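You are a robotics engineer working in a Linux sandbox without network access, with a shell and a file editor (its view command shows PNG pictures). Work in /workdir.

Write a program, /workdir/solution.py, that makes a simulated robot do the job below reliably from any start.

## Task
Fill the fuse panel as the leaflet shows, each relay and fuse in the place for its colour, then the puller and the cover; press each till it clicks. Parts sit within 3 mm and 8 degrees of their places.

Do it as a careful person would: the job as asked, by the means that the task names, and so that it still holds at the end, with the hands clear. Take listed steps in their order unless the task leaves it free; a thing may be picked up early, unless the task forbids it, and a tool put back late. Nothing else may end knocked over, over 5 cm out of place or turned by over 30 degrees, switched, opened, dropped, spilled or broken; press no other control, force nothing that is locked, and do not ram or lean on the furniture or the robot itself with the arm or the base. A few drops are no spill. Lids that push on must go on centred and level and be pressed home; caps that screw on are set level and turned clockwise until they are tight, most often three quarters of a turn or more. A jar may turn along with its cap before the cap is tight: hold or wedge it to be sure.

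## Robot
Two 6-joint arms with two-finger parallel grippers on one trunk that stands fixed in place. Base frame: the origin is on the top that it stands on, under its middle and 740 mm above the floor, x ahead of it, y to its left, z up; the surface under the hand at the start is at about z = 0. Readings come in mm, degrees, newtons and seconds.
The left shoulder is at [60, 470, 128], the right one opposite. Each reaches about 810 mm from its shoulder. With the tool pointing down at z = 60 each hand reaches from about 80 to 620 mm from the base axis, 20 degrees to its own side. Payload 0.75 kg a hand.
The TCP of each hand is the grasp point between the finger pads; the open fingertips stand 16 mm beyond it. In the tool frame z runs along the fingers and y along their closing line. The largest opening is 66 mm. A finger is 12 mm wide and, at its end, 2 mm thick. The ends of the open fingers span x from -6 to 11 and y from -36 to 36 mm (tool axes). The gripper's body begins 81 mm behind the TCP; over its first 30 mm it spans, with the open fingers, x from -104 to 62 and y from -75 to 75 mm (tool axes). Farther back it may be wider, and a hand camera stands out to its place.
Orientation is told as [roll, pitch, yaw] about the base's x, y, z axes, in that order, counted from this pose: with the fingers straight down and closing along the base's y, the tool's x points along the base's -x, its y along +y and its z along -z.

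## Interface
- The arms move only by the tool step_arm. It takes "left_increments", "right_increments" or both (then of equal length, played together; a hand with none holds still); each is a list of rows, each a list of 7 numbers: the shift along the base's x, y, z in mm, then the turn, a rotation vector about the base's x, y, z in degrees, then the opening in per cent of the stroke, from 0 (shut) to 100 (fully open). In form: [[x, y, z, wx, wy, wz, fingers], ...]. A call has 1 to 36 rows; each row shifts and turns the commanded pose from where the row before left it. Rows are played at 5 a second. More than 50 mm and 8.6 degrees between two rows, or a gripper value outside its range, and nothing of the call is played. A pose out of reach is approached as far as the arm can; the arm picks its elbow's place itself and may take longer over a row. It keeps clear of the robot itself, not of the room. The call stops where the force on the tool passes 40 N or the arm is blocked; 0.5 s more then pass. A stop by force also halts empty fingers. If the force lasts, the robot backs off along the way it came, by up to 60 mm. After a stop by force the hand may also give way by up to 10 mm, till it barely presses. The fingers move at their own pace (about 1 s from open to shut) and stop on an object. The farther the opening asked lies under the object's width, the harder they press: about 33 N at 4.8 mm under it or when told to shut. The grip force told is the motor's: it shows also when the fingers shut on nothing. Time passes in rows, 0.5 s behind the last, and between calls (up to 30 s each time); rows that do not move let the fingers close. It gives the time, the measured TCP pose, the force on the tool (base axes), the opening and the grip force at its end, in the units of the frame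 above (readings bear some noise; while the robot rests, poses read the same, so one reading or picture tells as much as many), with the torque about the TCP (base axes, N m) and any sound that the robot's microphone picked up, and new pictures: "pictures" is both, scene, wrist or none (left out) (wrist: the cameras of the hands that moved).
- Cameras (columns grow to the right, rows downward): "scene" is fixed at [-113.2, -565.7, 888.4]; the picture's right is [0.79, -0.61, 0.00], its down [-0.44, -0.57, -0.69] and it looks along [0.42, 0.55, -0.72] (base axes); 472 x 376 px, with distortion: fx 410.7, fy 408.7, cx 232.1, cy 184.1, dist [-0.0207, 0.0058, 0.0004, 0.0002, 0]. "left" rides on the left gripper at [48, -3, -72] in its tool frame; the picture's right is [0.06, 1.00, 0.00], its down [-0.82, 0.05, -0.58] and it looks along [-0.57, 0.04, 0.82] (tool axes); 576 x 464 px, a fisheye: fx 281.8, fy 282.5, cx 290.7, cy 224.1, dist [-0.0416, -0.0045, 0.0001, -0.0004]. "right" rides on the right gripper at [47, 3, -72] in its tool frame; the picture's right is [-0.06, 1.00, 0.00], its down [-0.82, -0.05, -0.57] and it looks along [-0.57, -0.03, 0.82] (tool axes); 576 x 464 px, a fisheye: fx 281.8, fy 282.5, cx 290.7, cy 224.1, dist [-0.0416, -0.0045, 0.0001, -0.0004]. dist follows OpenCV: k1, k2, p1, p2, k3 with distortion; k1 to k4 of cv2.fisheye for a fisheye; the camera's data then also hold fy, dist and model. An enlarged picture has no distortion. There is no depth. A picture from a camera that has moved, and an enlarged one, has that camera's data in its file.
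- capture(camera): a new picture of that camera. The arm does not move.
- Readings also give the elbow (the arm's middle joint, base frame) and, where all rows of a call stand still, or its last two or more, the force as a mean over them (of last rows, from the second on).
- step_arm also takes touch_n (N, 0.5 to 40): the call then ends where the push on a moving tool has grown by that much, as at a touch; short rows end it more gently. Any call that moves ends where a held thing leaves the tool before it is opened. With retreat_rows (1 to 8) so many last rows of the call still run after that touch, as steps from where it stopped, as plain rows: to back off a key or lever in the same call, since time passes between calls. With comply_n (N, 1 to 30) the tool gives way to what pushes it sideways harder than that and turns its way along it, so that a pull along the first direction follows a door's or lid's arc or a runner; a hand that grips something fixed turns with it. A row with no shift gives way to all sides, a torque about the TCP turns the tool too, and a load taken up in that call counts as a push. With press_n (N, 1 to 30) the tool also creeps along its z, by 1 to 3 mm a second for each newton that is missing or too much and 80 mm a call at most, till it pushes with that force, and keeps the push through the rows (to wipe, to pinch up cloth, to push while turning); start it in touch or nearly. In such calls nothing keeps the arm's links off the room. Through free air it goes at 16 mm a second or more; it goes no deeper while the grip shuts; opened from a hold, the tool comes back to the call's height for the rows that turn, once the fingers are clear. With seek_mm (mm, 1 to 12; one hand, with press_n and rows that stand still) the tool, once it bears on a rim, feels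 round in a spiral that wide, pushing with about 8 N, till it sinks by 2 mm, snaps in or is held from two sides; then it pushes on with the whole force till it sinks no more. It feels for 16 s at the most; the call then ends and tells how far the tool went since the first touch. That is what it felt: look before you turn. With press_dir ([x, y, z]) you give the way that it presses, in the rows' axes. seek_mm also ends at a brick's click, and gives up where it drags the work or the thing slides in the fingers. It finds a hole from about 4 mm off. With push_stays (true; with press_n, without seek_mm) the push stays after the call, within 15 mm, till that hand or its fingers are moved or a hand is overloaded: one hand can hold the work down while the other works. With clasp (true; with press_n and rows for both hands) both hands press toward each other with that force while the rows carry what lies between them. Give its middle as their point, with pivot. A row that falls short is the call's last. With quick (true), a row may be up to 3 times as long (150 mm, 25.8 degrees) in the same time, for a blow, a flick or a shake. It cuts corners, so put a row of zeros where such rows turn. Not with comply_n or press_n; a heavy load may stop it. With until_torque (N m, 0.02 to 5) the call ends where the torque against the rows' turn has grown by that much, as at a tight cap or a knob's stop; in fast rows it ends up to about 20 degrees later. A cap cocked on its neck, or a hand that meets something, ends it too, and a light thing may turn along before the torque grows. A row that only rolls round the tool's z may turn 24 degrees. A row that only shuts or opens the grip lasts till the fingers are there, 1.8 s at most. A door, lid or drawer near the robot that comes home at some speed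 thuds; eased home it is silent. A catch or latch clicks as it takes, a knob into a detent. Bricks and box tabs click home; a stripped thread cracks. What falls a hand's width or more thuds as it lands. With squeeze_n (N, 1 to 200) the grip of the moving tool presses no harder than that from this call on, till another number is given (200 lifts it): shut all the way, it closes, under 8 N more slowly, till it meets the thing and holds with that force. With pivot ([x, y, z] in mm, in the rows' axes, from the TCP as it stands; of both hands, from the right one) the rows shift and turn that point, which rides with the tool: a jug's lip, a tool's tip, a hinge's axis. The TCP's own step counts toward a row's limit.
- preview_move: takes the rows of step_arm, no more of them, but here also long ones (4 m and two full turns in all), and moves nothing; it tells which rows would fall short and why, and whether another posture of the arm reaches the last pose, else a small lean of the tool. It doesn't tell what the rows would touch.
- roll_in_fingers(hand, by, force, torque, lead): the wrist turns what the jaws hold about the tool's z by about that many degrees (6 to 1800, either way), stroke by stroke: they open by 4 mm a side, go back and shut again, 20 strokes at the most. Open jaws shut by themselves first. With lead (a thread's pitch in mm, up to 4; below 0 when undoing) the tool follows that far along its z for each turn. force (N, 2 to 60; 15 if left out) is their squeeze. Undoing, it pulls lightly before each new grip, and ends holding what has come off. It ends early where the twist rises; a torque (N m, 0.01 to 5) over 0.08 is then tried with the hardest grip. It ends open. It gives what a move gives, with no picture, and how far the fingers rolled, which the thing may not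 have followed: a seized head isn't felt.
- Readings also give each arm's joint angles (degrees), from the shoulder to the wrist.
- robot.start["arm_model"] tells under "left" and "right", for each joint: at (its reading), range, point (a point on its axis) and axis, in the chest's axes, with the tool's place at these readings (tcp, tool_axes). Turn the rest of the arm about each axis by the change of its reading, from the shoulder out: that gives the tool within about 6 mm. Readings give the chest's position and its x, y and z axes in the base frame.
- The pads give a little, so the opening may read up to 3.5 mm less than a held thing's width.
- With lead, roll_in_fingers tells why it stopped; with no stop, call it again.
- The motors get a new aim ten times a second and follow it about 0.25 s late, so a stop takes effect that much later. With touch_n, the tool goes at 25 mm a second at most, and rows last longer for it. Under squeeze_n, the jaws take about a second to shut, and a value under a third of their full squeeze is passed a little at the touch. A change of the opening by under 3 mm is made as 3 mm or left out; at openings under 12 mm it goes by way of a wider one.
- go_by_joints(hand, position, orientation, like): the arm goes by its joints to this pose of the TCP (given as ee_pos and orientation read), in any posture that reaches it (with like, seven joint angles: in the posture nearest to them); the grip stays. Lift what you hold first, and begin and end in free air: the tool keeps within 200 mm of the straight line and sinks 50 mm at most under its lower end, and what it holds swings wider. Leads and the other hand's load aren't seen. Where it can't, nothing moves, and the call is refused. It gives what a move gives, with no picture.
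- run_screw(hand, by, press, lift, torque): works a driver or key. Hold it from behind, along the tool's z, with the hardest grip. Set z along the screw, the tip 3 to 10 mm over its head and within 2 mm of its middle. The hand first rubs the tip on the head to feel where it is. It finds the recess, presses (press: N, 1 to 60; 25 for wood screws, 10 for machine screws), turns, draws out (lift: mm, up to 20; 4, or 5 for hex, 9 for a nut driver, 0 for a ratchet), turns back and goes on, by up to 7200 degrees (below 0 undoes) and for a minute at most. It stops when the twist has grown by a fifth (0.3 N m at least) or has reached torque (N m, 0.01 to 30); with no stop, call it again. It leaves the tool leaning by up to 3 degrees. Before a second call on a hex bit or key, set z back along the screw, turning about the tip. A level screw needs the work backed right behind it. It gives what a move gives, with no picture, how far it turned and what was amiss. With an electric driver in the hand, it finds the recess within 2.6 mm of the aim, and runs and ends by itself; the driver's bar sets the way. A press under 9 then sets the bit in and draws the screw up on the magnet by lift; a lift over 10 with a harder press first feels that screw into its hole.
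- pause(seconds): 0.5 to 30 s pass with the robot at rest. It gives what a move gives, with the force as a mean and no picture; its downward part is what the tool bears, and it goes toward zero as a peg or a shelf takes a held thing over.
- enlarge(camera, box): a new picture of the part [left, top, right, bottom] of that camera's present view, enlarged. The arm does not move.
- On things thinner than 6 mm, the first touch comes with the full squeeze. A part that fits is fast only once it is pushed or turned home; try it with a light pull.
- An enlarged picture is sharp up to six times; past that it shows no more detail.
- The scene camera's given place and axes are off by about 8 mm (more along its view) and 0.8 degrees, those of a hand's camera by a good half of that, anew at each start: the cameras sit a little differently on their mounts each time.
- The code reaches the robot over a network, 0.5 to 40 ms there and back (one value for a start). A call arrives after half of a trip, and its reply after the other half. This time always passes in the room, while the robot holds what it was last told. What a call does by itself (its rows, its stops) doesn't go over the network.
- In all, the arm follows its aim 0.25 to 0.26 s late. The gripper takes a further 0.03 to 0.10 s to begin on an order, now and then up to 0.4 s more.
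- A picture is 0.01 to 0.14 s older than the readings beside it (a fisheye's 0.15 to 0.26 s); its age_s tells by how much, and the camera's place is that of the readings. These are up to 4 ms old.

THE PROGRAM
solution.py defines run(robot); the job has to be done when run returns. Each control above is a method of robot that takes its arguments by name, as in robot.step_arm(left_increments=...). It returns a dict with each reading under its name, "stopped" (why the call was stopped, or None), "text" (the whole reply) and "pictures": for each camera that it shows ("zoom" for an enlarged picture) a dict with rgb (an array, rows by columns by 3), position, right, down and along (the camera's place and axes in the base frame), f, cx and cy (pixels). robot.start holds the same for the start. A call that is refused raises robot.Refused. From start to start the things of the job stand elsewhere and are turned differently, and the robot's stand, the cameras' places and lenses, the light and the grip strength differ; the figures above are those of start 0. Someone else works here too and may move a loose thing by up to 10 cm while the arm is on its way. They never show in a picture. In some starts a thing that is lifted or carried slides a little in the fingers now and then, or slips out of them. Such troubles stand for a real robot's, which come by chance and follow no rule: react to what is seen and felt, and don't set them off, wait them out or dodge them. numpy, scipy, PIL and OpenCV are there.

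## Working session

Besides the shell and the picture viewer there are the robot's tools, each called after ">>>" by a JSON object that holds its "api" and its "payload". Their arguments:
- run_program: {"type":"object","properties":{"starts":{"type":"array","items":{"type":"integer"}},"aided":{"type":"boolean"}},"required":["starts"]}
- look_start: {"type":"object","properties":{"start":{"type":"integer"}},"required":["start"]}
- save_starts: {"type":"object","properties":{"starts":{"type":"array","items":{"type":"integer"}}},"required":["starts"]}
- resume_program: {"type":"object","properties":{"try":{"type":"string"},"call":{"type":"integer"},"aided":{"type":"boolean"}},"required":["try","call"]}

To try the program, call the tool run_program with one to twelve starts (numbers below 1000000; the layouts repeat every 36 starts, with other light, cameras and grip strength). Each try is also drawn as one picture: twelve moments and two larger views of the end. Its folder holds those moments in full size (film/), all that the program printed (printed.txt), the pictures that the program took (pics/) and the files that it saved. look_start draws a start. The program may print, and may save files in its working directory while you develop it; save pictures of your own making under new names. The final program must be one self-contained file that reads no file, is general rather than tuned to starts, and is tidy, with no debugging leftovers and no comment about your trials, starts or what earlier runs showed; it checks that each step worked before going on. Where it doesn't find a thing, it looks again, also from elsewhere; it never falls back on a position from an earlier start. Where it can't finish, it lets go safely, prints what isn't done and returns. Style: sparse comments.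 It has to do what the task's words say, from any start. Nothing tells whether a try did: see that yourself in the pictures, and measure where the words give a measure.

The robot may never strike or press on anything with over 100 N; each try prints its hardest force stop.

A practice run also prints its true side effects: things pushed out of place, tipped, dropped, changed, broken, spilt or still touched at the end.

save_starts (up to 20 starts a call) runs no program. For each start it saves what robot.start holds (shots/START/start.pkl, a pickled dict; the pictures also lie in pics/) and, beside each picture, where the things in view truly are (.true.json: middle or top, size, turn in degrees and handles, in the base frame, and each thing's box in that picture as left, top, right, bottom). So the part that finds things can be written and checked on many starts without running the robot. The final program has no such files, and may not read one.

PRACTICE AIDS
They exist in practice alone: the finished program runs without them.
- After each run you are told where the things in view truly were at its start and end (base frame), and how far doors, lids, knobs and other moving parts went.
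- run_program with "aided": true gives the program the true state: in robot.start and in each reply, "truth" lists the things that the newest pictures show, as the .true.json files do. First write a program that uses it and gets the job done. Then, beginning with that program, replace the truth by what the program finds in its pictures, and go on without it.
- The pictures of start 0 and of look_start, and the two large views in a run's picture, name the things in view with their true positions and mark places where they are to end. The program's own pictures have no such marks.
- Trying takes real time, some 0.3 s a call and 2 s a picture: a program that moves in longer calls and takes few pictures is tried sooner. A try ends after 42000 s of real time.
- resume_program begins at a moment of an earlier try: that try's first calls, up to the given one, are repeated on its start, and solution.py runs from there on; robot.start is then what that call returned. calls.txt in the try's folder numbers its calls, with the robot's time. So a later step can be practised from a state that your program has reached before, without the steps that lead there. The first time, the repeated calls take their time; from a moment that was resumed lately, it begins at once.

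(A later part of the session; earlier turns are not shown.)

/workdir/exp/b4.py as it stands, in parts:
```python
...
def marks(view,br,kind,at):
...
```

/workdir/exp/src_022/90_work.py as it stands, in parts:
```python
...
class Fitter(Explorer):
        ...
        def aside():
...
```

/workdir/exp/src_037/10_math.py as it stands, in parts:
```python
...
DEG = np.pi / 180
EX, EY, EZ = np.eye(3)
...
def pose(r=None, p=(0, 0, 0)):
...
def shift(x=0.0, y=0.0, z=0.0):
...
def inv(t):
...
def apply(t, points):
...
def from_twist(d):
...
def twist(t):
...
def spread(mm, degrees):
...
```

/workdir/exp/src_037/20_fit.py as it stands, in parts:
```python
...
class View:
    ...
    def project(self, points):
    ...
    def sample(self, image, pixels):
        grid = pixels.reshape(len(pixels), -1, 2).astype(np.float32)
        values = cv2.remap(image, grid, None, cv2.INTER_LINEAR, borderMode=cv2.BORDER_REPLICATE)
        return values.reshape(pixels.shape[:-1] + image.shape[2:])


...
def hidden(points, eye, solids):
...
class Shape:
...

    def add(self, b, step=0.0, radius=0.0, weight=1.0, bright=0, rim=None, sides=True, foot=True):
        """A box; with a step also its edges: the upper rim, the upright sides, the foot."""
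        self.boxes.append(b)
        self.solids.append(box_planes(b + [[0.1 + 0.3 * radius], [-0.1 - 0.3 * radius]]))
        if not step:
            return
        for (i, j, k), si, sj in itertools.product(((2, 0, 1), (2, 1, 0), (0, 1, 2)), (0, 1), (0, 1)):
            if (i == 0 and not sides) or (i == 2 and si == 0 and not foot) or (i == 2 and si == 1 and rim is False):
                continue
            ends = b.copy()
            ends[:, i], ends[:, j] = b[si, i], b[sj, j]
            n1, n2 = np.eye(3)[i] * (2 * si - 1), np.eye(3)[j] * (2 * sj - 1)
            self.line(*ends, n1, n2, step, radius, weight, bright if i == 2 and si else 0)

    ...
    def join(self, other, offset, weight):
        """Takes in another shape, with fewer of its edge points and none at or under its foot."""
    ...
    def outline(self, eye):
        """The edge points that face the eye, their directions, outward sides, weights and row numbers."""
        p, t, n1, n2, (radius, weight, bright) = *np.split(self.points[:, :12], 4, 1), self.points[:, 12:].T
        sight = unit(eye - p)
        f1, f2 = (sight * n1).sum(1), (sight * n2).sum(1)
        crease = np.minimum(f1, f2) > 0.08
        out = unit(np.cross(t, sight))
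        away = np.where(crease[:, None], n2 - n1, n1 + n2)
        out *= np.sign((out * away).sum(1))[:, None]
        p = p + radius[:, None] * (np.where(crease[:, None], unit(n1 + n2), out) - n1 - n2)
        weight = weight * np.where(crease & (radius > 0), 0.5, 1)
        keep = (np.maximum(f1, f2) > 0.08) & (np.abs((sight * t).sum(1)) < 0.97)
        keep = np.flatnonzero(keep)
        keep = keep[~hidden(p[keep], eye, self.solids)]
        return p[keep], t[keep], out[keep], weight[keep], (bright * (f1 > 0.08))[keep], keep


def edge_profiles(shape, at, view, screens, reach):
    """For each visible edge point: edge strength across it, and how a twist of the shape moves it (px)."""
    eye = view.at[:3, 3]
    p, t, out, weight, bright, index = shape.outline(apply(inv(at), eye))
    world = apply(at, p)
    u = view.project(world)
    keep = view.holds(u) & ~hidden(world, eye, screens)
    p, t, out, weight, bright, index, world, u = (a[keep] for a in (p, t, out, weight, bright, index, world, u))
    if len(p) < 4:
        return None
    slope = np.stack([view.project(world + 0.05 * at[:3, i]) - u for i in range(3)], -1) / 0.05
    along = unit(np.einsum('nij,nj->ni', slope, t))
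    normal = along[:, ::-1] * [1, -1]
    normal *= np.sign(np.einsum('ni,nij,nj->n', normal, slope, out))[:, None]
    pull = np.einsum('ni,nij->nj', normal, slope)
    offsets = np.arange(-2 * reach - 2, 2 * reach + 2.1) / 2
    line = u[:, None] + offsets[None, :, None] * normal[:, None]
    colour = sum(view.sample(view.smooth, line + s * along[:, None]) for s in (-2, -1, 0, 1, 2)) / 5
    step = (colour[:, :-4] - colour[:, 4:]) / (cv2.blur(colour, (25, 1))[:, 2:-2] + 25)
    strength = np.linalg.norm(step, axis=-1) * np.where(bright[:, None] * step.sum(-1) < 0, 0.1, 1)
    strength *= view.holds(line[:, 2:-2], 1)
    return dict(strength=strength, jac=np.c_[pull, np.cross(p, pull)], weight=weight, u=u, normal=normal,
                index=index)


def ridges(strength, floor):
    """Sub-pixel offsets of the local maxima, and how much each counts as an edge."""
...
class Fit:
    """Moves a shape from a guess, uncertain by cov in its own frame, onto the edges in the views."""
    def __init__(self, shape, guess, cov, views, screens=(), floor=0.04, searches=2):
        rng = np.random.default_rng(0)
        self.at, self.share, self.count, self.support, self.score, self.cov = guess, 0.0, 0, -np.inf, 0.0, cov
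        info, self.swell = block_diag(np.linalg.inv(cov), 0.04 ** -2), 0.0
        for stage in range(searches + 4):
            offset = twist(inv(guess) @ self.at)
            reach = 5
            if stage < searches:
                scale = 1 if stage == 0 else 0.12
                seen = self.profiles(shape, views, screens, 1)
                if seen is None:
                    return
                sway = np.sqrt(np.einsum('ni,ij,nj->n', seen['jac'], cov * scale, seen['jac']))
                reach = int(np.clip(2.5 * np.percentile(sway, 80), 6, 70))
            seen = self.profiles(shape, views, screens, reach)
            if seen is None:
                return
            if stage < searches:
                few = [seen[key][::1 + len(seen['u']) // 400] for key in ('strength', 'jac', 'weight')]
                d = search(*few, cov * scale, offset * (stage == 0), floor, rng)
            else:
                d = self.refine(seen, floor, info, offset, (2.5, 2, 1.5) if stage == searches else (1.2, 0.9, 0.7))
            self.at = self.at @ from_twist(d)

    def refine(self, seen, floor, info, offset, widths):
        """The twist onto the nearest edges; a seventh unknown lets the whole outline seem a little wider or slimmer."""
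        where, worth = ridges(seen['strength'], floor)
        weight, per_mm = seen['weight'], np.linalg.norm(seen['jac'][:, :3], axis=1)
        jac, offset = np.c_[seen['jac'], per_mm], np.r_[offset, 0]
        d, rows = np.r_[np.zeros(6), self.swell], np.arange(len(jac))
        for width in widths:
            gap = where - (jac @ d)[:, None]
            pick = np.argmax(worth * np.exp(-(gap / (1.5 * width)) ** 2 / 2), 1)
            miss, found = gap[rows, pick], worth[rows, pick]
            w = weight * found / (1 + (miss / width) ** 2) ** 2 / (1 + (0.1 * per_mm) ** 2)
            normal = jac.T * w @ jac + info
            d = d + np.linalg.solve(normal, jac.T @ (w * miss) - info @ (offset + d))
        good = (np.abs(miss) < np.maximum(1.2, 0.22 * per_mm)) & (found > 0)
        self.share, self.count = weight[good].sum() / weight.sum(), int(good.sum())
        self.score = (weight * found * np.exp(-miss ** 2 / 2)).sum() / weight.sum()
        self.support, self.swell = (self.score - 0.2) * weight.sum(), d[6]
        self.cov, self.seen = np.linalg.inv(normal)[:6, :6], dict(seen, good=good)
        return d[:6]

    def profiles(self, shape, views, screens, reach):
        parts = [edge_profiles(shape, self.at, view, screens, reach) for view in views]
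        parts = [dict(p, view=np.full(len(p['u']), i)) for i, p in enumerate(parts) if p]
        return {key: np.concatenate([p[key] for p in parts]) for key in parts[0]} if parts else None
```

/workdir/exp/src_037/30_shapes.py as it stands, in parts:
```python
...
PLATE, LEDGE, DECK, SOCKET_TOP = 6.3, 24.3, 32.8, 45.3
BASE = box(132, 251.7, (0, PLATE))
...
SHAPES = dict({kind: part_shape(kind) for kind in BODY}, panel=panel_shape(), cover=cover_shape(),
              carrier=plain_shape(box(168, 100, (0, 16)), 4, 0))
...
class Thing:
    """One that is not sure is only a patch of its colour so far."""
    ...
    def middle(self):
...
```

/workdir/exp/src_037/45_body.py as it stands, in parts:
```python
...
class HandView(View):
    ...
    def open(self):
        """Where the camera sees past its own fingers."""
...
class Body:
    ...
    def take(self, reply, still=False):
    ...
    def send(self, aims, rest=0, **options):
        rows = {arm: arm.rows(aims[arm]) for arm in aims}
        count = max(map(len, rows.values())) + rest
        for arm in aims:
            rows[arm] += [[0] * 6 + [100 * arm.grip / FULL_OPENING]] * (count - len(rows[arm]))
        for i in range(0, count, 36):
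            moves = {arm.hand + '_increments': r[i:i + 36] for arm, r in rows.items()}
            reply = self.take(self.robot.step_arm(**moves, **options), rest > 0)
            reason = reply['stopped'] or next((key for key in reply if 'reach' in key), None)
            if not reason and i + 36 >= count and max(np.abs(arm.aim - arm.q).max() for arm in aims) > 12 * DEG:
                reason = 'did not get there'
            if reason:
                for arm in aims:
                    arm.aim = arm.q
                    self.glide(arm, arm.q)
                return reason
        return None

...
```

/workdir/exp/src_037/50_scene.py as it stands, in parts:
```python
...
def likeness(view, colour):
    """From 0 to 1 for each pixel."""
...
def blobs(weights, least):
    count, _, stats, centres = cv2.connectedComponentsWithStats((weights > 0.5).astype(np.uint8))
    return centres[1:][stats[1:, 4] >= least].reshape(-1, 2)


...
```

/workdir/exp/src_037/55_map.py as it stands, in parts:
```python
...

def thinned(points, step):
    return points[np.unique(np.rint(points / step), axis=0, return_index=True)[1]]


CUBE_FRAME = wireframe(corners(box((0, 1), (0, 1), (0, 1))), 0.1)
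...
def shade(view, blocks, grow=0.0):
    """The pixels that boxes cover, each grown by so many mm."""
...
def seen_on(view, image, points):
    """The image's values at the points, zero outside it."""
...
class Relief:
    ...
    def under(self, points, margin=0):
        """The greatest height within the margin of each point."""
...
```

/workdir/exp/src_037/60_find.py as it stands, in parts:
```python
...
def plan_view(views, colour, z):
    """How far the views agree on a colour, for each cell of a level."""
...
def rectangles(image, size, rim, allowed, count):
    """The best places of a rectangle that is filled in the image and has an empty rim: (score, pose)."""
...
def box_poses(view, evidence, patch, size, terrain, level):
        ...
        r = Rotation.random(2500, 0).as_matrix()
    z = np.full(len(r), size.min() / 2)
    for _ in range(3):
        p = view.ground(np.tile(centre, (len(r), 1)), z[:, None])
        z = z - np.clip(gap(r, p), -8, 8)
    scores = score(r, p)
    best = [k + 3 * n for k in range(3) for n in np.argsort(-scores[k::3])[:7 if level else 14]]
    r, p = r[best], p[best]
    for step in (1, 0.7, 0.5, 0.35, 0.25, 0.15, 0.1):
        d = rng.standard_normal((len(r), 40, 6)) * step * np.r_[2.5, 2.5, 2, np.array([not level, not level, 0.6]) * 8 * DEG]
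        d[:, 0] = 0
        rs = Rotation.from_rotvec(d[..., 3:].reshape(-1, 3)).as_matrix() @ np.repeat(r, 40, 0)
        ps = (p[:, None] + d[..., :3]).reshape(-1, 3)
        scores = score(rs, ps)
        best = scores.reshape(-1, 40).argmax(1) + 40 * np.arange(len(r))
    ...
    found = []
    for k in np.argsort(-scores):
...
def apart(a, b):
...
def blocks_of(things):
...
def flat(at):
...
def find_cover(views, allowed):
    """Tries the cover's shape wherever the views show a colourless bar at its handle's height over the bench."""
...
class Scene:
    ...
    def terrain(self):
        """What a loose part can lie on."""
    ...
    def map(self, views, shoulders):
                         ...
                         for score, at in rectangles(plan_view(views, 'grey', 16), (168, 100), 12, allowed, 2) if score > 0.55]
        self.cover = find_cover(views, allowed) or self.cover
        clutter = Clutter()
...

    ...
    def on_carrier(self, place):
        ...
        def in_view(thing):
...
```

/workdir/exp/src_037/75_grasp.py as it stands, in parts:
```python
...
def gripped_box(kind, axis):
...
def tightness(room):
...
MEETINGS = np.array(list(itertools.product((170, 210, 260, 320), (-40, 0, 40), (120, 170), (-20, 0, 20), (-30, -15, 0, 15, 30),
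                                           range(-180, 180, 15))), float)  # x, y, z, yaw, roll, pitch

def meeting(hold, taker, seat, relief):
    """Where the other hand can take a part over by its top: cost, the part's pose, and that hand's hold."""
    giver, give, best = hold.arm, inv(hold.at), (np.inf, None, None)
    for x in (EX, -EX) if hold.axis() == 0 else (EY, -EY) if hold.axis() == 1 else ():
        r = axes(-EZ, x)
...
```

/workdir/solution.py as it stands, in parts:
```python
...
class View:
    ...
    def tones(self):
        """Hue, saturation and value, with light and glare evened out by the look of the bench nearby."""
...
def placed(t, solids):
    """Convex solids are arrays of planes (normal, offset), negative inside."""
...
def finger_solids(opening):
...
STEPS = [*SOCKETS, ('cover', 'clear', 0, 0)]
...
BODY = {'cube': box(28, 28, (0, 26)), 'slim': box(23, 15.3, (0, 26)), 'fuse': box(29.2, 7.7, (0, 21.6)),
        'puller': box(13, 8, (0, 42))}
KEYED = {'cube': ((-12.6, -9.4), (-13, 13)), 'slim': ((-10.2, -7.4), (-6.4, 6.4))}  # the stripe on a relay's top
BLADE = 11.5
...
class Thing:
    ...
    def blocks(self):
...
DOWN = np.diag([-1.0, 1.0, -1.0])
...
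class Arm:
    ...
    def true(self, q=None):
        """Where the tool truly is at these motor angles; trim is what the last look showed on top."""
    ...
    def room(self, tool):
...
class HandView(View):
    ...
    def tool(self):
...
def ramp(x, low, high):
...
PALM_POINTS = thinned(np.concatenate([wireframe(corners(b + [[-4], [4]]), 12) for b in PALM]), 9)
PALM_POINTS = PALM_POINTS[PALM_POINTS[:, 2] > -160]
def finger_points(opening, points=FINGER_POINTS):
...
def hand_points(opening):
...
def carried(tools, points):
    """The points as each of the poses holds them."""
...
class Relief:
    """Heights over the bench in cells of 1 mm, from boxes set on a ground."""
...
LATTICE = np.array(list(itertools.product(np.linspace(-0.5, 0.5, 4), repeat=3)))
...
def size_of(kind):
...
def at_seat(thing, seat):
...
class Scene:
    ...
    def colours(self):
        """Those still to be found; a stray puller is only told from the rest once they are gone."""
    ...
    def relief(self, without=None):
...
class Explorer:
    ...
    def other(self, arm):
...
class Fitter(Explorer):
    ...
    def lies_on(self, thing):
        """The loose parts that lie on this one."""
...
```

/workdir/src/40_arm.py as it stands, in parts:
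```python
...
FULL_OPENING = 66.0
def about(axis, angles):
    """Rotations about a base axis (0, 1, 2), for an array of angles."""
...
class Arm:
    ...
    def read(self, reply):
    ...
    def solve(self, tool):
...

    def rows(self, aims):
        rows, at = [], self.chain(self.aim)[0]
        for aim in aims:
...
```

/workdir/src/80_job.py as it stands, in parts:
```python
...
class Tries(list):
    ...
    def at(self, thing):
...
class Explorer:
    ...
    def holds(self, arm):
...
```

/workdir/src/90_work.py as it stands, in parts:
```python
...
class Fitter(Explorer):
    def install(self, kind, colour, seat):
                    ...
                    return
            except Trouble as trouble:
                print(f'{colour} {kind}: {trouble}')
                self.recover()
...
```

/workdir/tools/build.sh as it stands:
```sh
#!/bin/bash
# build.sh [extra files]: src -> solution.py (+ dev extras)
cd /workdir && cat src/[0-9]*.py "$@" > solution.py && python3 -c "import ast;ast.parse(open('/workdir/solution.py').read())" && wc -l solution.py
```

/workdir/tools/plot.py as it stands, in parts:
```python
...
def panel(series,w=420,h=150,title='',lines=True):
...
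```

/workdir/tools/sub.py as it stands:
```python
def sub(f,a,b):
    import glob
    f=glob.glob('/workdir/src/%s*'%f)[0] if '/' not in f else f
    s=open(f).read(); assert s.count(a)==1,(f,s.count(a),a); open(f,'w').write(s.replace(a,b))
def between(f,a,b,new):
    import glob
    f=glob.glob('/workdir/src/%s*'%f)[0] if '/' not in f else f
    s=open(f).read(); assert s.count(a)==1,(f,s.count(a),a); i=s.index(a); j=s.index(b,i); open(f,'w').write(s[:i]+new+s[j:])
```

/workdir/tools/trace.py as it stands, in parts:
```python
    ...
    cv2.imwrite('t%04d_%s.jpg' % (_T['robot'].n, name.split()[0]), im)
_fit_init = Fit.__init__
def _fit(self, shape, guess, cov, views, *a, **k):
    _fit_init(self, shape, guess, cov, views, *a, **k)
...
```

```bash
cd /workdir; cp -r src exp/src_pre_tidy; python3 - <<'E'
exec(open('tools/sub.py').read())
sub('20',"directions, outward sides, weights and row numbers.","directions, outward sides, weights and lighter sides.")
sub('20',"""        keep = (np.maximum(f1, f2) > 0.08) & (np.abs((sight * t).sum(1)) < 0.97)
        keep = np.flatnonzero(keep)
""","""        keep = np.flatnonzero((np.maximum(f1, f2) > 0.08) & (np.abs((sight * t).sum(1)) < 0.97))
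""")
sub('20',"(bright * (f1 > 0.08))[keep], keep","(bright * (f1 > 0.08))[keep]")
sub('20',"p, t, out, weight, bright, index = shape","p, t, out, weight, bright = shape")
sub('20',"p, t, out, weight, bright, index, world, u = (a[keep] for a in (p, t, out, weight, bright, index, world, u))","p, t, out, weight, bright, world, u = (a[keep] for a in (p, t, out, weight, bright, world, u))")
sub('20',"""weight=weight, u=u, normal=normal,
                index=index)""","weight=weight)")
sub('20',"len(seen['u']) // 400","len(seen['jac']) // 400")
sub('20',"self.cov, self.seen = np.linalg.inv(normal)[:6, :6], dict(seen, good=good)","self.cov = np.linalg.inv(normal)[:6, :6]")
sub('20',"""        parts = [edge_profiles(shape, self.at, view, screens, reach) for view in views]
        parts = [dict(p, view=np.full(len(p['u']), i)) for i, p in enumerate(parts) if p]
""","""        parts = list(filter(None, (edge_profiles(shape, self.at, view, screens, reach) for view in views)))
""")
sub('20',"for (i, j, k), si, sj in itertools.product(((2, 0, 1), (2, 1, 0), (0, 1, 2)), (0, 1), (0, 1)):","for (i, j), si, sj in itertools.product(((2, 0), (2, 1), (0, 1)), (0, 1), (0, 1)):")
sub('20',"bright=0, rim=None, sides","bright=0, rim=True, sides")
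sub('20',"(i == 2 and si == 1 and rim is False)","(i == 2 and si == 1 and not rim)")
sub('20',"                sway = np.sqrt(np.einsum('ni,ij,nj->n', seen['jac'], cov * scale, seen['jac']))\n                reach = int(np.clip(2.5 * np.percentile(sway, 80), 6, 70))","                play = np.sqrt(np.einsum('ni,ij,nj->n', seen['jac'], cov * scale, seen['jac']))\n                reach = int(np.clip(2.5 * np.percentile(play, 80), 6, 70))")
sub('20',"""        grid = pixels.reshape(len(pixels), -1, 2).astype(np.float32)
        values = cv2.remap(image, grid,""","""        places = pixels.reshape(len(pixels), -1, 2).astype(np.float32)
        values = cv2.remap(image, places,""")
sub('50',"count, _, stats, centres = cv2","_, _, stats, centres = cv2")
sub('90',"""            except Trouble as trouble:
                print(f'{colour} {kind}: {trouble}')""","""            except (Trouble, ValueError, self.body.robot.Refused) as trouble:
                print(f'{colour} {kind}: {trouble}')""")
# dev trace: own copy of the edge points
sub('/workdir/tools/trace.py',"_fit_init = Fit.__init__\n","""_refine = Fit.refine
def _ref(self, seen, floor, *a):
    d = _refine(self, seen, floor, *a); where, worth = ridges(seen['strength'], floor)
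    self.seen = dict(u=seen['u'], good=((np.abs(where - (seen['jac'] @ d)[:, None]) < 1.5) & (worth > 0)).any(1)); return d
Fit.refine = _ref
_ep = edge_profiles
def edge_profiles(shape, at, view, screens, reach):
    r = _ep(shape, at, view, screens, reach)
    if r:
        eye = view.at[:3, 3]; w = apply(at, shape.outline(apply(inv(at), eye))[0]); u = view.project(w)
        r['u'] = u[view.holds(u) & ~hidden(w, eye, screens)]
    return r
_fit_init = Fit.__init__
""")
E
cat > tools/wrap.py <<'E'
import ast,glob,io,tokenize,re
W=120
def wrap_file(f):
    src=open(f).read(); before=ast.dump(ast.parse(src))
    while True:
        L=src.split('\n'); toks=list(tokenize.generate_tokens(io.StringIO(src).readline)); stack=[]; cands={}; prev=None
        for t in toks:
            r,c=t.start
            if prev and prev.end[0]==r and stack and len(L[r-1])>W and t.type!=tokenize.COMMENT:
                pri={'for':0,'if':1,'else':1.5,'or':2,'and':2.5}.get(t.string) if t.type==tokenize.NAME else None
                if prev.string==',': pri=1.2
                if t.string in('+','-','|','&') and L[r-1][c-1]==' ' and L[r-1][c+1]==' ': pri=3
                if t.string in('*',) and L[r-1][c-1]==' ' and L[r-1][c+1]==' ': pri=4
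                if pri is not None: cands.setdefault(r,[]).append((len(stack),pri,c,stack[-1]))
            if t.string in '([{' and t.type==tokenize.OP: stack.append(c+1)
            if t.string in ')]}' and t.type==tokenize.OP: stack.pop()
            prev=t
        done=False
        for r in sorted(cands):
            l=L[r-1]; ok=[(d,p,-c,ind) for d,p,c,ind in cands[r] if c-1<=W and ind+len(l)-c<=W and d==1 and ind<62]
            if ok and '  # ' not in l:
                d,p,c,ind=min(ok); c=-c; L[r-1]=l[:c].rstrip()+'\n'+' '*ind+l[c:]; src='\n'.join(L); done=True; break
        if not done: break
    assert ast.dump(ast.parse(src))==before; open(f,'w').write(src)
    for i,l in enumerate(src.split('\n')):
        if len(l)>W: print(f[-14:-3][:9],i+1,l)
for f in sorted(glob.glob('/workdir/src/[0-9]*.py')): wrap_file(f)
E
python3 tools/wrap.py
```

```text
src/45_bo 84         """Brings the tool exactly to a pose, each joint coming from the side that the stroke to the goal goes on with."""
src/45_bo 105         self.take(self.robot.step_arm(**{arm.hand + '_increments': [[0] * 6 + [100 * opening / FULL_OPENING]]}, **options), True)
rc/50_sce 64         jac = np.array([view.project(apply(at @ from_twist(d), points)).ravel() - now for d in np.eye(6) * 1e-4]).T / 1e-4
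rc/50_sce 66         at = at @ from_twist(np.linalg.solve(normal, jac.T @ (pixels.ravel() - now) / 4 - info @ twist(inv(guess) @ at)))
/src/55_m 12     return np.concatenate([np.linspace(vertices[i], vertices[j], int(np.linalg.norm(vertices[i] - vertices[j]) / step) + 2)
src/60_fi 9     return (sum(seen_on(view, view.open * likeness(view, colour), points) for view in views) / (seen + 0.3)).astype(np.float32)
src/60_fi 74         r = (about(2, np.arange(0, 180, 5) * DEG)[:, None] @ [np.eye(3), about(0, np.pi / 2), about(1, np.pi / 2)]).reshape(-1, 3, 3)
src/60_fi 85         d = rng.standard_normal((len(r), 40, 6)) * step * np.r_[2.5, 2.5, 2, np.array([not level, not level, 0.6]) * 8 * DEG]
src/60_fi 185     return thing.middle()[2] > DECK and np.abs(apply(inv(seat), thing.middle())[:2]).max() < 30 + 12 * (thing.kind == 'cube')
src/60_fi 281         self.carriers = [Thing('carrier', 'grey', Fit(SHAPES['carrier'], at, spread([3, 3, 0.3], [0.1, 0.1, 2]), views).at)
src/60_fi 295         dark = shade(view, [block for block in blocks_of([self.panel, self.cover, *self.seated]) if block[1] is not BASE], 1.5)
src/60_fi 366         return 'brown' if thing.colour == 'orange' and value < 0.85 and self.on_carrier(thing.middle()) else thing.colour
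src/60_fi 380             found.append(Thing('puller', 'white', fit.at, len(views) == 1 and fit.share * white > 0.6 and fit.count > 26))
src/60_fi 449             if known < wanted.count(thing.colour) and not in_view(thing) and all(apart(thing, other) > 22 for other in self.loose):
rc/75_gra 78     width = np.array([np.ptp(gripped_box(thing.kind, k)[:, k]) for k in range(3)])[axis] / along + 14 * np.sqrt(1 - along.clip(0, 1) ** 2)
rc/75_gra 126 MEETINGS = np.array(list(itertools.product((170, 210, 260, 320), (-40, 0, 40), (120, 170), (-20, 0, 20), (-30, -15, 0, 15, 30),
rc/75_gra 147         cost = after + tightness(room - 1) + np.abs(MEETINGS - [190, 0, 120, 0, 0, 0]) @ [0.006, 0.003, 0.004, 0.005, 0.005, 0.006]
rc/75_gra 207     """The best thing to do with what a hand holds: cost, name of the step, its plan. Without a seat, it is put aside."""
/src/80_j 61         """Fits the panel in a view; if that is good, keeps it for the calibration and gives the panel's seeming pose."""
src/90_wo 5 TRAVEL = {'cube': BLADE, 'slim': BLADE, 'fuse': BLADE, 'puller': 13.6, 'cover': DECK - LEDGE}  # from the mouth to the seat
src/90_wo 6 ENTERED = {'cube': 8, 'slim': 8, 'fuse': 8, 'puller': 6.5, 'cover': 5}  # lower than this over the seat, it has found its way in
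src/90_wo 26         marks.append(max(np.percentile((sign * steps).min(0), 20, axis=1).max() for sign in (1, -1)[:1 + (kind == 'cube')]))
src/90_wo 301         """Pushes down towards a pose, harder and harder, until it has clicked and is home, is stuck outside or slides off."""
src/90_wo 312         """Presses with shut fingers on a thing that stands in its seat; if it does not click, it counts as loose again."""
src/90_wo 358             thing.at = flat(hold.pose()) if thing.kind == 'cover' else shift(*place + self.scene.terrain().under(place) * EZ)
```

```bash
cd /workdir; python3 - <<'E'
exec(open('tools/sub.py').read())
sub('45',"Brings the tool exactly to a pose, each joint coming from the side that the stroke to the goal goes on with.","Brings the tool exactly to a pose, each joint moving as it will on the stroke to the goal.")
sub('45',"""        self.take(self.robot.step_arm(**{arm.hand + '_increments': [[0] * 6 + [100 * opening / FULL_OPENING]]}, **options), True)
""","""        self.take(self.robot.step_arm(**{arm.hand + '_increments': [arm.still_row()]}, **options), True)
""")
sub('45',"rows[arm] += [[0] * 6 + [100 * arm.grip / FULL_OPENING]] * (count","rows[arm] += [arm.still_row()] * (count")
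sub('40',"    def rows(self, aims):\n","    def still_row(self):\n        return [0] * 6 + [100 * self.grip / FULL_OPENING]\n\n    def rows(self, aims):\n")
sub('50',"""        jac = np.array([view.project(apply(at @ from_twist(d), points)).ravel() - now for d in np.eye(6) * 1e-4]).T / 1e-4
""","""        nudged = np.array([view.project(apply(at @ from_twist(d), points)).ravel() for d in np.eye(6) * 1e-4])
        jac = (nudged - now).T / 1e-4
""")
sub('50',"""        at = at @ from_twist(np.linalg.solve(normal, jac.T @ (pixels.ravel() - now) / 4 - info @ twist(inv(guess) @ at)))
""","""        pull = jac.T @ (pixels.ravel() - now) / 4 - info @ twist(inv(guess) @ at)
        at = at @ from_twist(np.linalg.solve(normal, pull))
""")
between('55',"    return np.concatenate([np.linspace(vertices[i]","\n\n\ndef thinned","""    edges = vertices[sorted(pairs), :]
    return np.concatenate([np.linspace(a, b, int(np.linalg.norm(a - b) / step) + 2) for a, b in edges])""")
sub('60',"""    return (sum(seen_on(view, view.open * likeness(view, colour), points) for view in views) / (seen + 0.3)).astype(np.float32)
""","""    votes = sum(seen_on(view, view.open * likeness(view, colour), points) for view in views)
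    return (votes / (seen + 0.3)).astype(np.float32)
""")
sub('60',"""        r = (about(2, np.arange(0, 180, 5) * DEG)[:, None] @ [np.eye(3), about(0, np.pi / 2), about(1, np.pi / 2)]).reshape(-1, 3, 3)
""","""        faces_up = [np.eye(3), about(0, np.pi / 2), about(1, np.pi / 2)]
        r = (about(2, np.arange(0, 180, 5) * DEG)[:, None] @ faces_up).reshape(-1, 3, 3)
""")
sub('60',"""    for step in (1, 0.7, 0.5, 0.35, 0.25, 0.15, 0.1):
        d = rng.standard_normal((len(r), 40, 6)) * step * np.r_[2.5, 2.5, 2, np.array([not level, not level, 0.6]) * 8 * DEG]
""","""    scatter = np.r_[2.5, 2.5, 2, np.array([not level, not level, 0.6]) * 8 * DEG]
    for step in (1, 0.7, 0.5, 0.35, 0.25, 0.15, 0.1):
        d = rng.standard_normal((len(r), 40, 6)) * step * scatter
""")
sub('60',"""    return thing.middle()[2] > DECK and np.abs(apply(inv(seat), thing.middle())[:2]).max() < 30 + 12 * (thing.kind == 'cube')
""","""    aside = np.abs(apply(inv(seat), thing.middle())[:2]).max()
    return thing.middle()[2] > DECK and aside < 30 + 12 * (thing.kind == 'cube')
""")
between('60',"        self.carriers = [Thing('carrier'","        self.cover = find_cover(views","""        places = rectangles(plan_view(views, 'grey', 16), (168, 100), 12, allowed, 2)
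        cov = spread([3, 3, 0.3], [0.1, 0.1, 2])
        self.carriers = [Thing('carrier', 'grey', Fit(SHAPES['carrier'], at, cov, views).at)
                         for score, at in places if score > 0.55]
""")
sub('60',"""        dark = shade(view, [block for block in blocks_of([self.panel, self.cover, *self.seated]) if block[1] is not BASE], 1.5)
""","""        blocks = blocks_of([self.panel, self.cover, *self.seated])
        dark = shade(view, [block for block in blocks if block[1] is not BASE], 1.5)
""")
sub('60',"""        return 'brown' if thing.colour == 'orange' and value < 0.85 and self.on_carrier(thing.middle()) else thing.colour
""","""        spare = thing.colour == 'orange' and value < 0.85 and self.on_carrier(thing.middle())
        return 'brown' if spare else thing.colour
""")
sub('60',"""            found.append(Thing('puller', 'white', fit.at, len(views) == 1 and fit.share * white > 0.6 and fit.count > 26))
""","""            sure = len(views) == 1 and fit.share * white > 0.6 and fit.count > 26
            found.append(Thing('puller', 'white', fit.at, sure))
""")
sub('60',"""            if known < wanted.count(thing.colour) and not in_view(thing) and all(apart(thing, other) > 22 for other in self.loose):
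""","""            alone = all(apart(thing, other) > 22 for other in self.loose)
            if known < wanted.count(thing.colour) and alone and not in_view(thing):
""")
sub('75',"""    width = np.array([np.ptp(gripped_box(thing.kind, k)[:, k]) for k in range(3)])[axis] / along + 14 * np.sqrt(1 - along.clip(0, 1) ** 2)
""","""    widths = np.array([np.ptp(gripped_box(thing.kind, k)[:, k]) for k in range(3)])
    width = widths[axis] / along + 14 * np.sqrt(1 - along.clip(0, 1) ** 2)
""")
between('75',"MEETINGS = ","\n\n\ndef meeting","""MEETINGS = np.array(list(itertools.product(  # x, y, z, yaw, roll, pitch
    (170, 210, 260, 320), (-40, 0, 40), (120, 170), (-20, 0, 20), (-30, -15, 0, 15, 30), range(-180, 180, 15))), float)
MEETING_COSTS = np.abs(MEETINGS - [190, 0, 120, 0, 0, 0]) @ [0.006, 0.003, 0.004, 0.005, 0.005, 0.006]""")
sub('75',"tightness(room - 1) + np.abs(MEETINGS - [190, 0, 120, 0, 0, 0]) @ [0.006, 0.003, 0.004, 0.005, 0.005, 0.006]","tightness(room - 1) + MEETING_COSTS")
sub('75',"The best thing to do with what a hand holds: cost, name of the step, its plan. Without a seat, it is put aside.","What best to do with a held thing: cost, name of the step, its plan. Without a seat, it is put aside.")
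sub('80',"Fits the panel in a view; if that is good, keeps it for the calibration and gives the panel's seeming pose.","The panel's seeming pose in a view, if it fits well; the first ones are kept for the calibration.")
sub('90',"DECK - LEDGE}  # from the mouth to the seat","DECK - LEDGE}  # from mouth to seat")
sub('90',"  # lower than this over the seat, it has found its way in","  # it is in when lower than this over its seat")
sub('90',"""        marks.append(max(np.percentile((sign * steps).min(0), 20, axis=1).max() for sign in (1, -1)[:1 + (kind == 'cube')]))
""","""        signs = (1, -1) if kind == 'cube' else (1,)
        marks.append(max(np.percentile((sign * steps).min(0), 20, axis=1).max() for sign in signs))
""")
sub('90',"Pushes down towards a pose, harder and harder, until it has clicked and is home, is stuck outside or slides off.","Pushes down harder and harder, until it has clicked and is home, is stuck outside or slides off.")
sub('90',"Presses with shut fingers on a thing that stands in its seat; if it does not click, it counts as loose again.","Presses with shut fingers on a thing in its seat; if it does not click, it counts as loose again.")
sub('90',"""            thing.at = flat(hold.pose()) if thing.kind == 'cover' else shift(*place + self.scene.terrain().under(place) * EZ)
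""","""            place[2] = self.scene.terrain().under(place)
            thing.at = flat(hold.pose()) if thing.kind == 'cover' else shift(*place)
""")
E
python3 tools/wrap.py; python3 tools/unused.py; cat src/[0-9]* > /tmp/new.py; cat exp/src_pre_tidy/[0-9]* > /tmp/old.py; diff /tmp/old.py /tmp/new.py | grep '^>' | cut -c3- | awk '{ if (prev ~ /[,(]$/ || $0 ~ /^ *(for|if|else|and|or|\+|-|\*) /) print; prev=$0 }' | head -50
```

```text
unused ['run']
lines 2388 >120: 0 >130: 0 max 120
        for (i, j), si, sj in itertools.product(((2, 0), (2, 1), (0, 1)), (0, 1), (0, 1)):
            if (i == 0 and not sides) or (i == 2 and si == 0 and not foot) or (i == 2 and si == 1 and not rim):
        for i, (axis,
                length) in enumerate(zip((2, 1, 1, 2, 1, 2), (0, self.links[0], self.links[1], 0, 0, self.links[2]))):
                         for a, b in zip(tools, tools[1:])]
                  for half in np.split(finger_points(self.opening, frame), 2)]
                                            orientation=orientation.tolist(),
            rows[arm] += [arm.still_row()] * (count - len(rows[arm]))
                    9) * ramp(sat * value, 0.13, 0.17) * ramp(np.abs(sat - 0.48), 0.23, 0.18) * ramp(value, 0.26, 0.32)
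                        for k, c in enumerate(FUSE_COLOURS)]
                                   -1, 0)
                                             70) if level else np.clip(terrain.gap(points), -3, 3)
                 * (BLADE - at[2, 3])) @ at if kind in KEYED and at[2, 2] > 0.97 and at[2, 3] < 10 else at
                for view in sorted(showing, key=lambda view: np.linalg.norm((view.at - at)[:3, 3]))[:3]]
                         for score, at in places if score > 0.55]
                                           steel) + 0.3 * (dark | carriers)
                           blocks_of(thing for thing in self.seated if thing.colour == colour or colour == 'white'), 2)
                     'white': carriers | labels}.get(colour, labels & (like > 0.3))
                   for thing in self.carriers)
                 if thing.kind == 'puller' and self.on_carrier(thing.middle()) and in_view(thing)]
        if kind in BODY and any(thing.colour == colour and at_seat(thing, seat) and in_view(thing)
                                for thing in self.loose):
            if known < wanted.count(thing.colour) and alone and not in_view(thing):
                       0) * 4 + 50 * (relief.gap(carried(tools, hand_points(FULL_OPENING)), 12) < 10)
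               for axis in ((0,) if kind == 'cover' else (0, 1))
                        for roll in (0, -10, 10, -20, 20) if (yaw or roll) and kind in BODY]
        if after == np.inf or min(hands_gap(hold.at @ take @ shift(z=-back), (hold.width(), taken.width() + 10))
                                  for back in (0, 15, 30)) < 1:
                for margin, price in ((14, 3), (21, 2), (27, 1), (35, 1)))
                for cloud, margin in ((finger_points(0), 2), (PALM_POINTS, 6))]
        if relief.gap(carried(way, finger_points(openings[k])),
                      1).min() < -0.5 or relief.gap(carried(way, PALM_POINTS), 6).min() < 4:
                         for dy in range(20, 250, 20)]
                      if len(thing.sights) < 3 or (thing.sure and kind != 'cover') or thing.merit > 0.5]
                                          for other in self.scene.loose if other is not thing and at_seat(other, seat)]
                       BODY[thing.kind].mean(0) + 0.8 * LATTICE * size_of(thing.kind)) if thing.kind in BODY else None
                                                      self.scene.face.solids) * (kind != 'cover')
              ', '.join(f'{colour} {kind}' for kind, colour, _, _ in STEPS[len(scene.seated):]))
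```

```bash
cd /workdir; python3 - <<'E'
import re,glob
old={re.sub(r'\s+',' ',l.strip()) for l in open('/tmp/old.py') if len(l.rstrip('\n'))>120}
for f in sorted(glob.glob('src/[0-9]*')):
    L=open(f).read().split('\n')
    for i in range(len(L)-1):
        if L[i].strip() and L[i+1].strip() and L[i].strip()+' '+L[i+1].strip() in old and not re.match(r'\s*(for|if) ',L[i+1]): print(f[4:6],L[i].strip(),'|',L[i+1].strip())
E
```

```text
40 for i, (axis, | length) in enumerate(zip((2, 1, 1, 2, 1, 2), (0, self.links[0], self.links[1], 0, 0, self.links[2]))):
45 reply = self.robot.go_by_joints(hand=arm.hand, position=tool[:3, 3].tolist(), | orientation=orientation.tolist(),
50 return ramp(np.abs(hue - 35), 12, | 9) * ramp(sat * value, 0.13, 0.17) * ramp(np.abs(sat - 0.48), 0.23, 0.18) * ramp(value, 0.26, 0.32)
60 col, row = np.moveaxis(np.clip(ends[:, a, None] + steps * way[:, None] + 0.5, 0, view.size - 1).astype(int), | -1, 0)
60 gap = points[:, 2].min() - np.percentile(terrain.under(points), | 70) if level else np.clip(terrain.gap(points), -3, 3)
60 return shift(*sight / sight[2] | * (BLADE - at[2, 3])) @ at if kind in KEYED and at[2, 2] > 0.97 and at[2, 3] < 10 else at
60 against = 0.15 + 0.85 * np.maximum(likeness(view, 'wood') * ramp(view.tones[2], 0.3, 0.5), | steel) + 0.3 * (dark | carriers)
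60 seated = shade(view, | blocks_of(thing for thing in self.seated if thing.colour == colour or colour == 'white'), 2)
60 doubt = {'black': dark, 'grey': dark | carriers, | 'white': carriers | labels}.get(colour, labels & (like > 0.3))
70 cost += np.maximum(6 - arm.room(tools), | 0) * 4 + 50 * (relief.gap(carried(tools, hand_points(FULL_OPENING)), 12) < 10)
75 if relief.gap(carried(way, finger_points(openings[k])), | 1).min() < -0.5 or relief.gap(carried(way, PALM_POINTS), 6).min() < 4:
90 points = apply(thing.at, | BODY[thing.kind].mean(0) + 0.8 * LATTICE * size_of(thing.kind)) if thing.kind in BODY else None
90 screens = finger_solids(arm.opening) + placed(inv(arm.true()) @ self.scene.panel.at, | self.scene.face.solids) * (kind != 'cover')
90 print(f'Giving up: {reason}. Not done:', | ', '.join(f'{colour} {kind}' for kind, colour, _, _ in STEPS[len(scene.seated):]))
```

```bash
cd /workdir; python3 - <<'E'
exec(open('tools/sub.py').read())
between('40',"        for i, (axis,\n","            r = r @ about(axis","""        lengths = (0, self.links[0], self.links[1], 0, 0, self.links[2])
        for i, (axis, length) in enumerate(zip((2, 1, 1, 2, 1, 2), lengths)):
""")
between('45',"        orientation = Rotation.from_matrix","            arm.aim = aim","""        orientation = Rotation.from_matrix(tool[:3, :3] @ DOWN).as_euler('xyz', degrees=True).tolist()
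        try:
            reply = self.robot.go_by_joints(hand=arm.hand, position=tool[:3, 3].tolist(), orientation=orientation,
                                            like=self.reply[arm.hand + '_joint angles'])
""")
between('50',"        return ramp(np.abs(hue - 35), 12,","    if colour == 'black':","""        return (ramp(np.abs(hue - 35), 12, 9) * ramp(sat * value, 0.13, 0.17)
                * ramp(np.abs(sat - 0.48), 0.23, 0.18) * ramp(value, 0.26, 0.32))
""")
between('60',"            col, row = np.moveaxis(np.clip(ends","            total -= sign","""            pixels = np.clip(ends[:, a, None] + steps * way[:, None] + 0.5, 0, view.size - 1)
            col, row = np.moveaxis(pixels.astype(int), -1, 0)
""")
between('60',"    gap = points[:, 2].min() - np.percentile","    sight = at[:3, 3] - view.at","""    if level:
        gap = points[:, 2].min() - np.percentile(terrain.under(points), 70)
    else:
        gap = np.clip(terrain.gap(points), -3, 3)
""")
between('60',"    sight = apply(at, BODY[kind].mean(0)) - view.at","\n\n\ndef turned_fits","""    if kind not in KEYED or at[2, 2] <= 0.97 or at[2, 3] >= 10:
        return at
    sight = apply(at, BODY[kind].mean(0)) - view.at[:3, 3]
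    return shift(*sight / sight[2] * (BLADE - at[2, 3])) @ at""")
between('60',"        against = 0.15 + 0.85","        for colour in self.colours():","""        wood = likeness(view, 'wood') * ramp(view.tones[2], 0.3, 0.5)
        against = 0.15 + 0.85 * np.maximum(wood, steel) + 0.3 * (dark | carriers)
        confusable = {'black': dark, 'grey': dark | carriers, 'white': carriers | labels}
""")
between('60',"            seated = shade(view,\n","            yield colour, np.where(doubt","""            seated = blocks_of(thing for thing in self.seated if thing.colour == colour or colour == 'white')
            doubt = confusable.get(colour, labels & (like > 0.3)) | shade(view, seated, 2) | ~view.open
""")
between('70',"    cost += np.maximum(6 - arm.room(tools),","    for sight in unlike:","""    cost += 4 * np.maximum(6 - arm.room(tools), 0)
    cost += 50 * (relief.gap(carried(tools, hand_points(FULL_OPENING)), 12) < 10)
""")
between('75',"        if relief.gap(carried(way, finger_points(openings[k])),","            continue\n        hold, key","""        if (relief.gap(carried(way, finger_points(openings[k])), 1).min() < -0.5
                or relief.gap(carried(way, PALM_POINTS), 6).min() < 4):
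""")
between('90',"        points = apply(thing.at,\n","    def make_room","""        if thing.kind not in BODY:
            return []
        points = apply(thing.at, BODY[thing.kind].mean(0) + 0.8 * LATTICE * size_of(thing.kind))
        return [other for other in self.scene.loose if other is not thing and other.sure and apart(other, thing) < 40
                and other.middle()[2] > thing.middle()[2] and Relief(other.blocks()).gap(points) < 0]

""")
between('90',"        screens = finger_solids(arm.opening) + placed(","        for wide in (1, 2.5):","""        screens = finger_solids(arm.opening)
        if kind != 'cover':
            screens += placed(inv(arm.true()) @ self.scene.panel.at, self.scene.face.solids)
""")
between('90',"        cramping = self.lies_on(thing) + [","        if cramping:","""        cramping = self.lies_on(thing)
        cramping += [other for other in self.scene.loose if other is not thing and at_seat(other, seat)]
""")
between('90',"        print(f'Giving up: {reason}","    for arm in fitter.arms:","""        missing = ', '.join(f'{colour} {kind}' for kind, colour, _, _ in STEPS[len(scene.seated):])
        print(f'Giving up: {reason}. Not done: {missing}')
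""")
E
python3 tools/wrap.py; python3 tools/unused.py; tools/build.sh; cat exp/t3.py | head -30; grep -n '#' solution.py | grep -v -- '-----' | cut -c1-20,60-140 | head -30
```

```text
unused ['run']
lines 2389 >120: 0 >130: 0 max 120
2388 solution.py
exec(open('/workdir/tools/data.py').read())
ims=[]; rows=[]; br=[]
for run in (sys.argv[1:] or RUNS[1:]):
    J,data=dataset(run); off=np.r_[J.panel.at[0,3]-315,0,0]; t0=time.time()
    H=J.hints(J.views); TT=[(k,np.array(t['centre'])) for k,t in J.truth]
    near=lambda th:min(TT,key=lambda t:np.linalg.norm(t[1]+off-th.middle()))
    print(run,'%.1fs'%(time.time()-t0),'false hints',[(h.colour,h.middle().round().tolist(),float(round(h.merit,2))) for h in H if near(h)[0][1]!=h.colour or np.linalg.norm(near(h)[1]-h.middle())>20],
      'missed',[(k,c) for k,c in TT if not any(h.colour==k[1] and np.linalg.norm(c-h.middle())<20 for h in H)],'weakest true',sorted(float(round(h.merit,2)) for h in H if near(h)[0][1]==h.colour and np.linalg.norm(near(h)[1]-h.middle())<20)[:3])
    for e in data:
        if e['kind'] in('cover',): continue
        z=e['zoom']; t=e['truth']; c=np.array(t['centre']); t0=time.time(); F=J.parts(z); dt=time.time()-t0
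        if e['kind']!='puller' and not any(f.colour==e['colour'] and np.linalg.norm(f.middle()-c)<15 for f in F): print('  MISSED',e['colour'],c); ims.append(overlay(z,text='NO '+e['colour']))
        for f in F:
            k,c=near(f); mid=apply(f.at,[0,0,(HEIGHT[f.kind]-BLADE)/2]); d=mid-c-off; tilt=np.arccos(np.abs(f.at[2,:3]).max().clip(0,1))/DEG
            _, sat, value = (tone[shade(z, [(f.at, BODY[f.kind])], -1.5) & z.open] for tone in z.tones)
            if f.kind=='cube' or f.colour in('orange','brown'): br.append((k[1] if np.linalg.norm(d)<12 else 'other-'+f.colour,np.median(value),np.percentile(value,80)))
            if k[1]==f.colour: rows.append((f.merit,tilt,*d,dt))
            if k[1]!=f.colour or np.abs(d).max()>5 or not f.sure or (tilt>4 and c[2] in(4,8,14)):
                if len(ims)<24: print('  ',f.colour,f.sure,'true',k[1],c,'merit %.2f tilt %.0f'%(f.merit,tilt),d,e['reg'])
                im=overlay(z,Fit(f.shape,f.at,spread(.01,.01),[z],searches=0)); u=z.project(mid).astype(int).clip(110,z.size-110); im=im[u[1]-110:u[1]+110,u[0]-110:u[0]+110].copy(); cv2.putText(im,'%s %s'%(run[9:],f.colour),(3,14),0,.5,(255,255,0)); ims.append(im)
rows=np.array(rows); print(len(rows)); print(np.percentile(rows,[0,5,50,95,100],axis=0))
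for c in sorted({b[0] for b in br}): print(c,np.percentile([b[1:] for b in br if b[0]==c],[0,50,100],axis=0).T.ravel())
if ims: sheet(ims[:24],cols=6,size=230)

print(len(ims))
380:FINGER = np.arral's +y side, with the jaws shut
439:KEYED = {'cube':-10.2, -7.4), (-6.4, 6.4))}  # the stripe on a relay's top
441:BLADES = {  # mi
455:        shape.po13] *= 0.3  # the ribbed sides make poor edges
521:FRICTION = np.ar) * DEG  # by how much a joint trails its aim
522:STIFFNESS = np.a1000  # N mm a radian
800:HUES = {  # hue,the picture balanced on the bench's colour
1105:PULLER_SLOT = s
1538:SIGHT = unit([-s axes: the middle of what the fingers leave in view
1598:TIP = np.array(, in the tool's axes
1602:DEPTH = {'cube' 18, 'cover': 14}  # of a grip from the top
1720:MEETINGS = np.a, yaw, roll, pitch
1844:SURVEY = (  # xthe right hand
2011:TRAVEL = {'cube 'puller': 13.6, 'cover': DECK - LEDGE}  # from mouth to seat
2012:ENTERED = {'cub6.5, 'cover': 5}  # it is in when lower than this over its seat
2014:DITHER = (0, 0,h a single view tells least well
2111:    # ---- taki
2267:    # ---- plug
2343:    # ---- when
```

```bash
cd /workdir; timeout 550 python3 exp/t3.py 019_start10 019_start13 2>&1 | cut -c1-170 | tail -18; cp -r src exp/src_038; tools/build.sh tools/rec.py tools/trace.py
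```

```text
019_start10 0.6s false hints [('grey', [203.0, -85.0, 20.0], 0.29), ('brown', [331.0, 173.0, 21.0], 0.76)] missed [] weakest true [0.35, 0.71, 0.78]
   yellow True true yellow [404. 115.   4.] merit 0.77 tilt 8 [-2.61  0.68  0.83] True
   green False true green [121.  62.   4.] merit 0.56 tilt 0 [ 0.79  1.22 -0.15] True
   grey False true grey [466. -68.  14.] merit 0.51 tilt 45 [0.77 4.56 3.48] True
019_start13 0.7s false hints [('black', [243.0, -493.0, 20.0], 0.57), ('grey', [335.0, 431.0, 20.0], 0.36), ('grey', [152.0, -142.0, 20.0], 0.27), ('grey', [247.0, -233.0
61
[[ 0.51  0.   -2.97 -2.59 -2.15  0.13]
 [ 0.75  0.   -1.67 -2.01 -0.66  0.13]
 [ 0.94  0.    0.39  0.16 -0.15  0.28]
 [ 1.    0.    1.62  3.    0.    0.6 ]
 [ 1.   45.09  2.23  4.56  3.48  1.12]]
black [0.25 0.3  0.3  0.26 0.31 0.33]
grey [0.65 0.86 0.86 0.75 0.87 0.88]
orange [0.96 1.   1.09 0.96 1.01 1.1 ]
3
2496 solution.py
```

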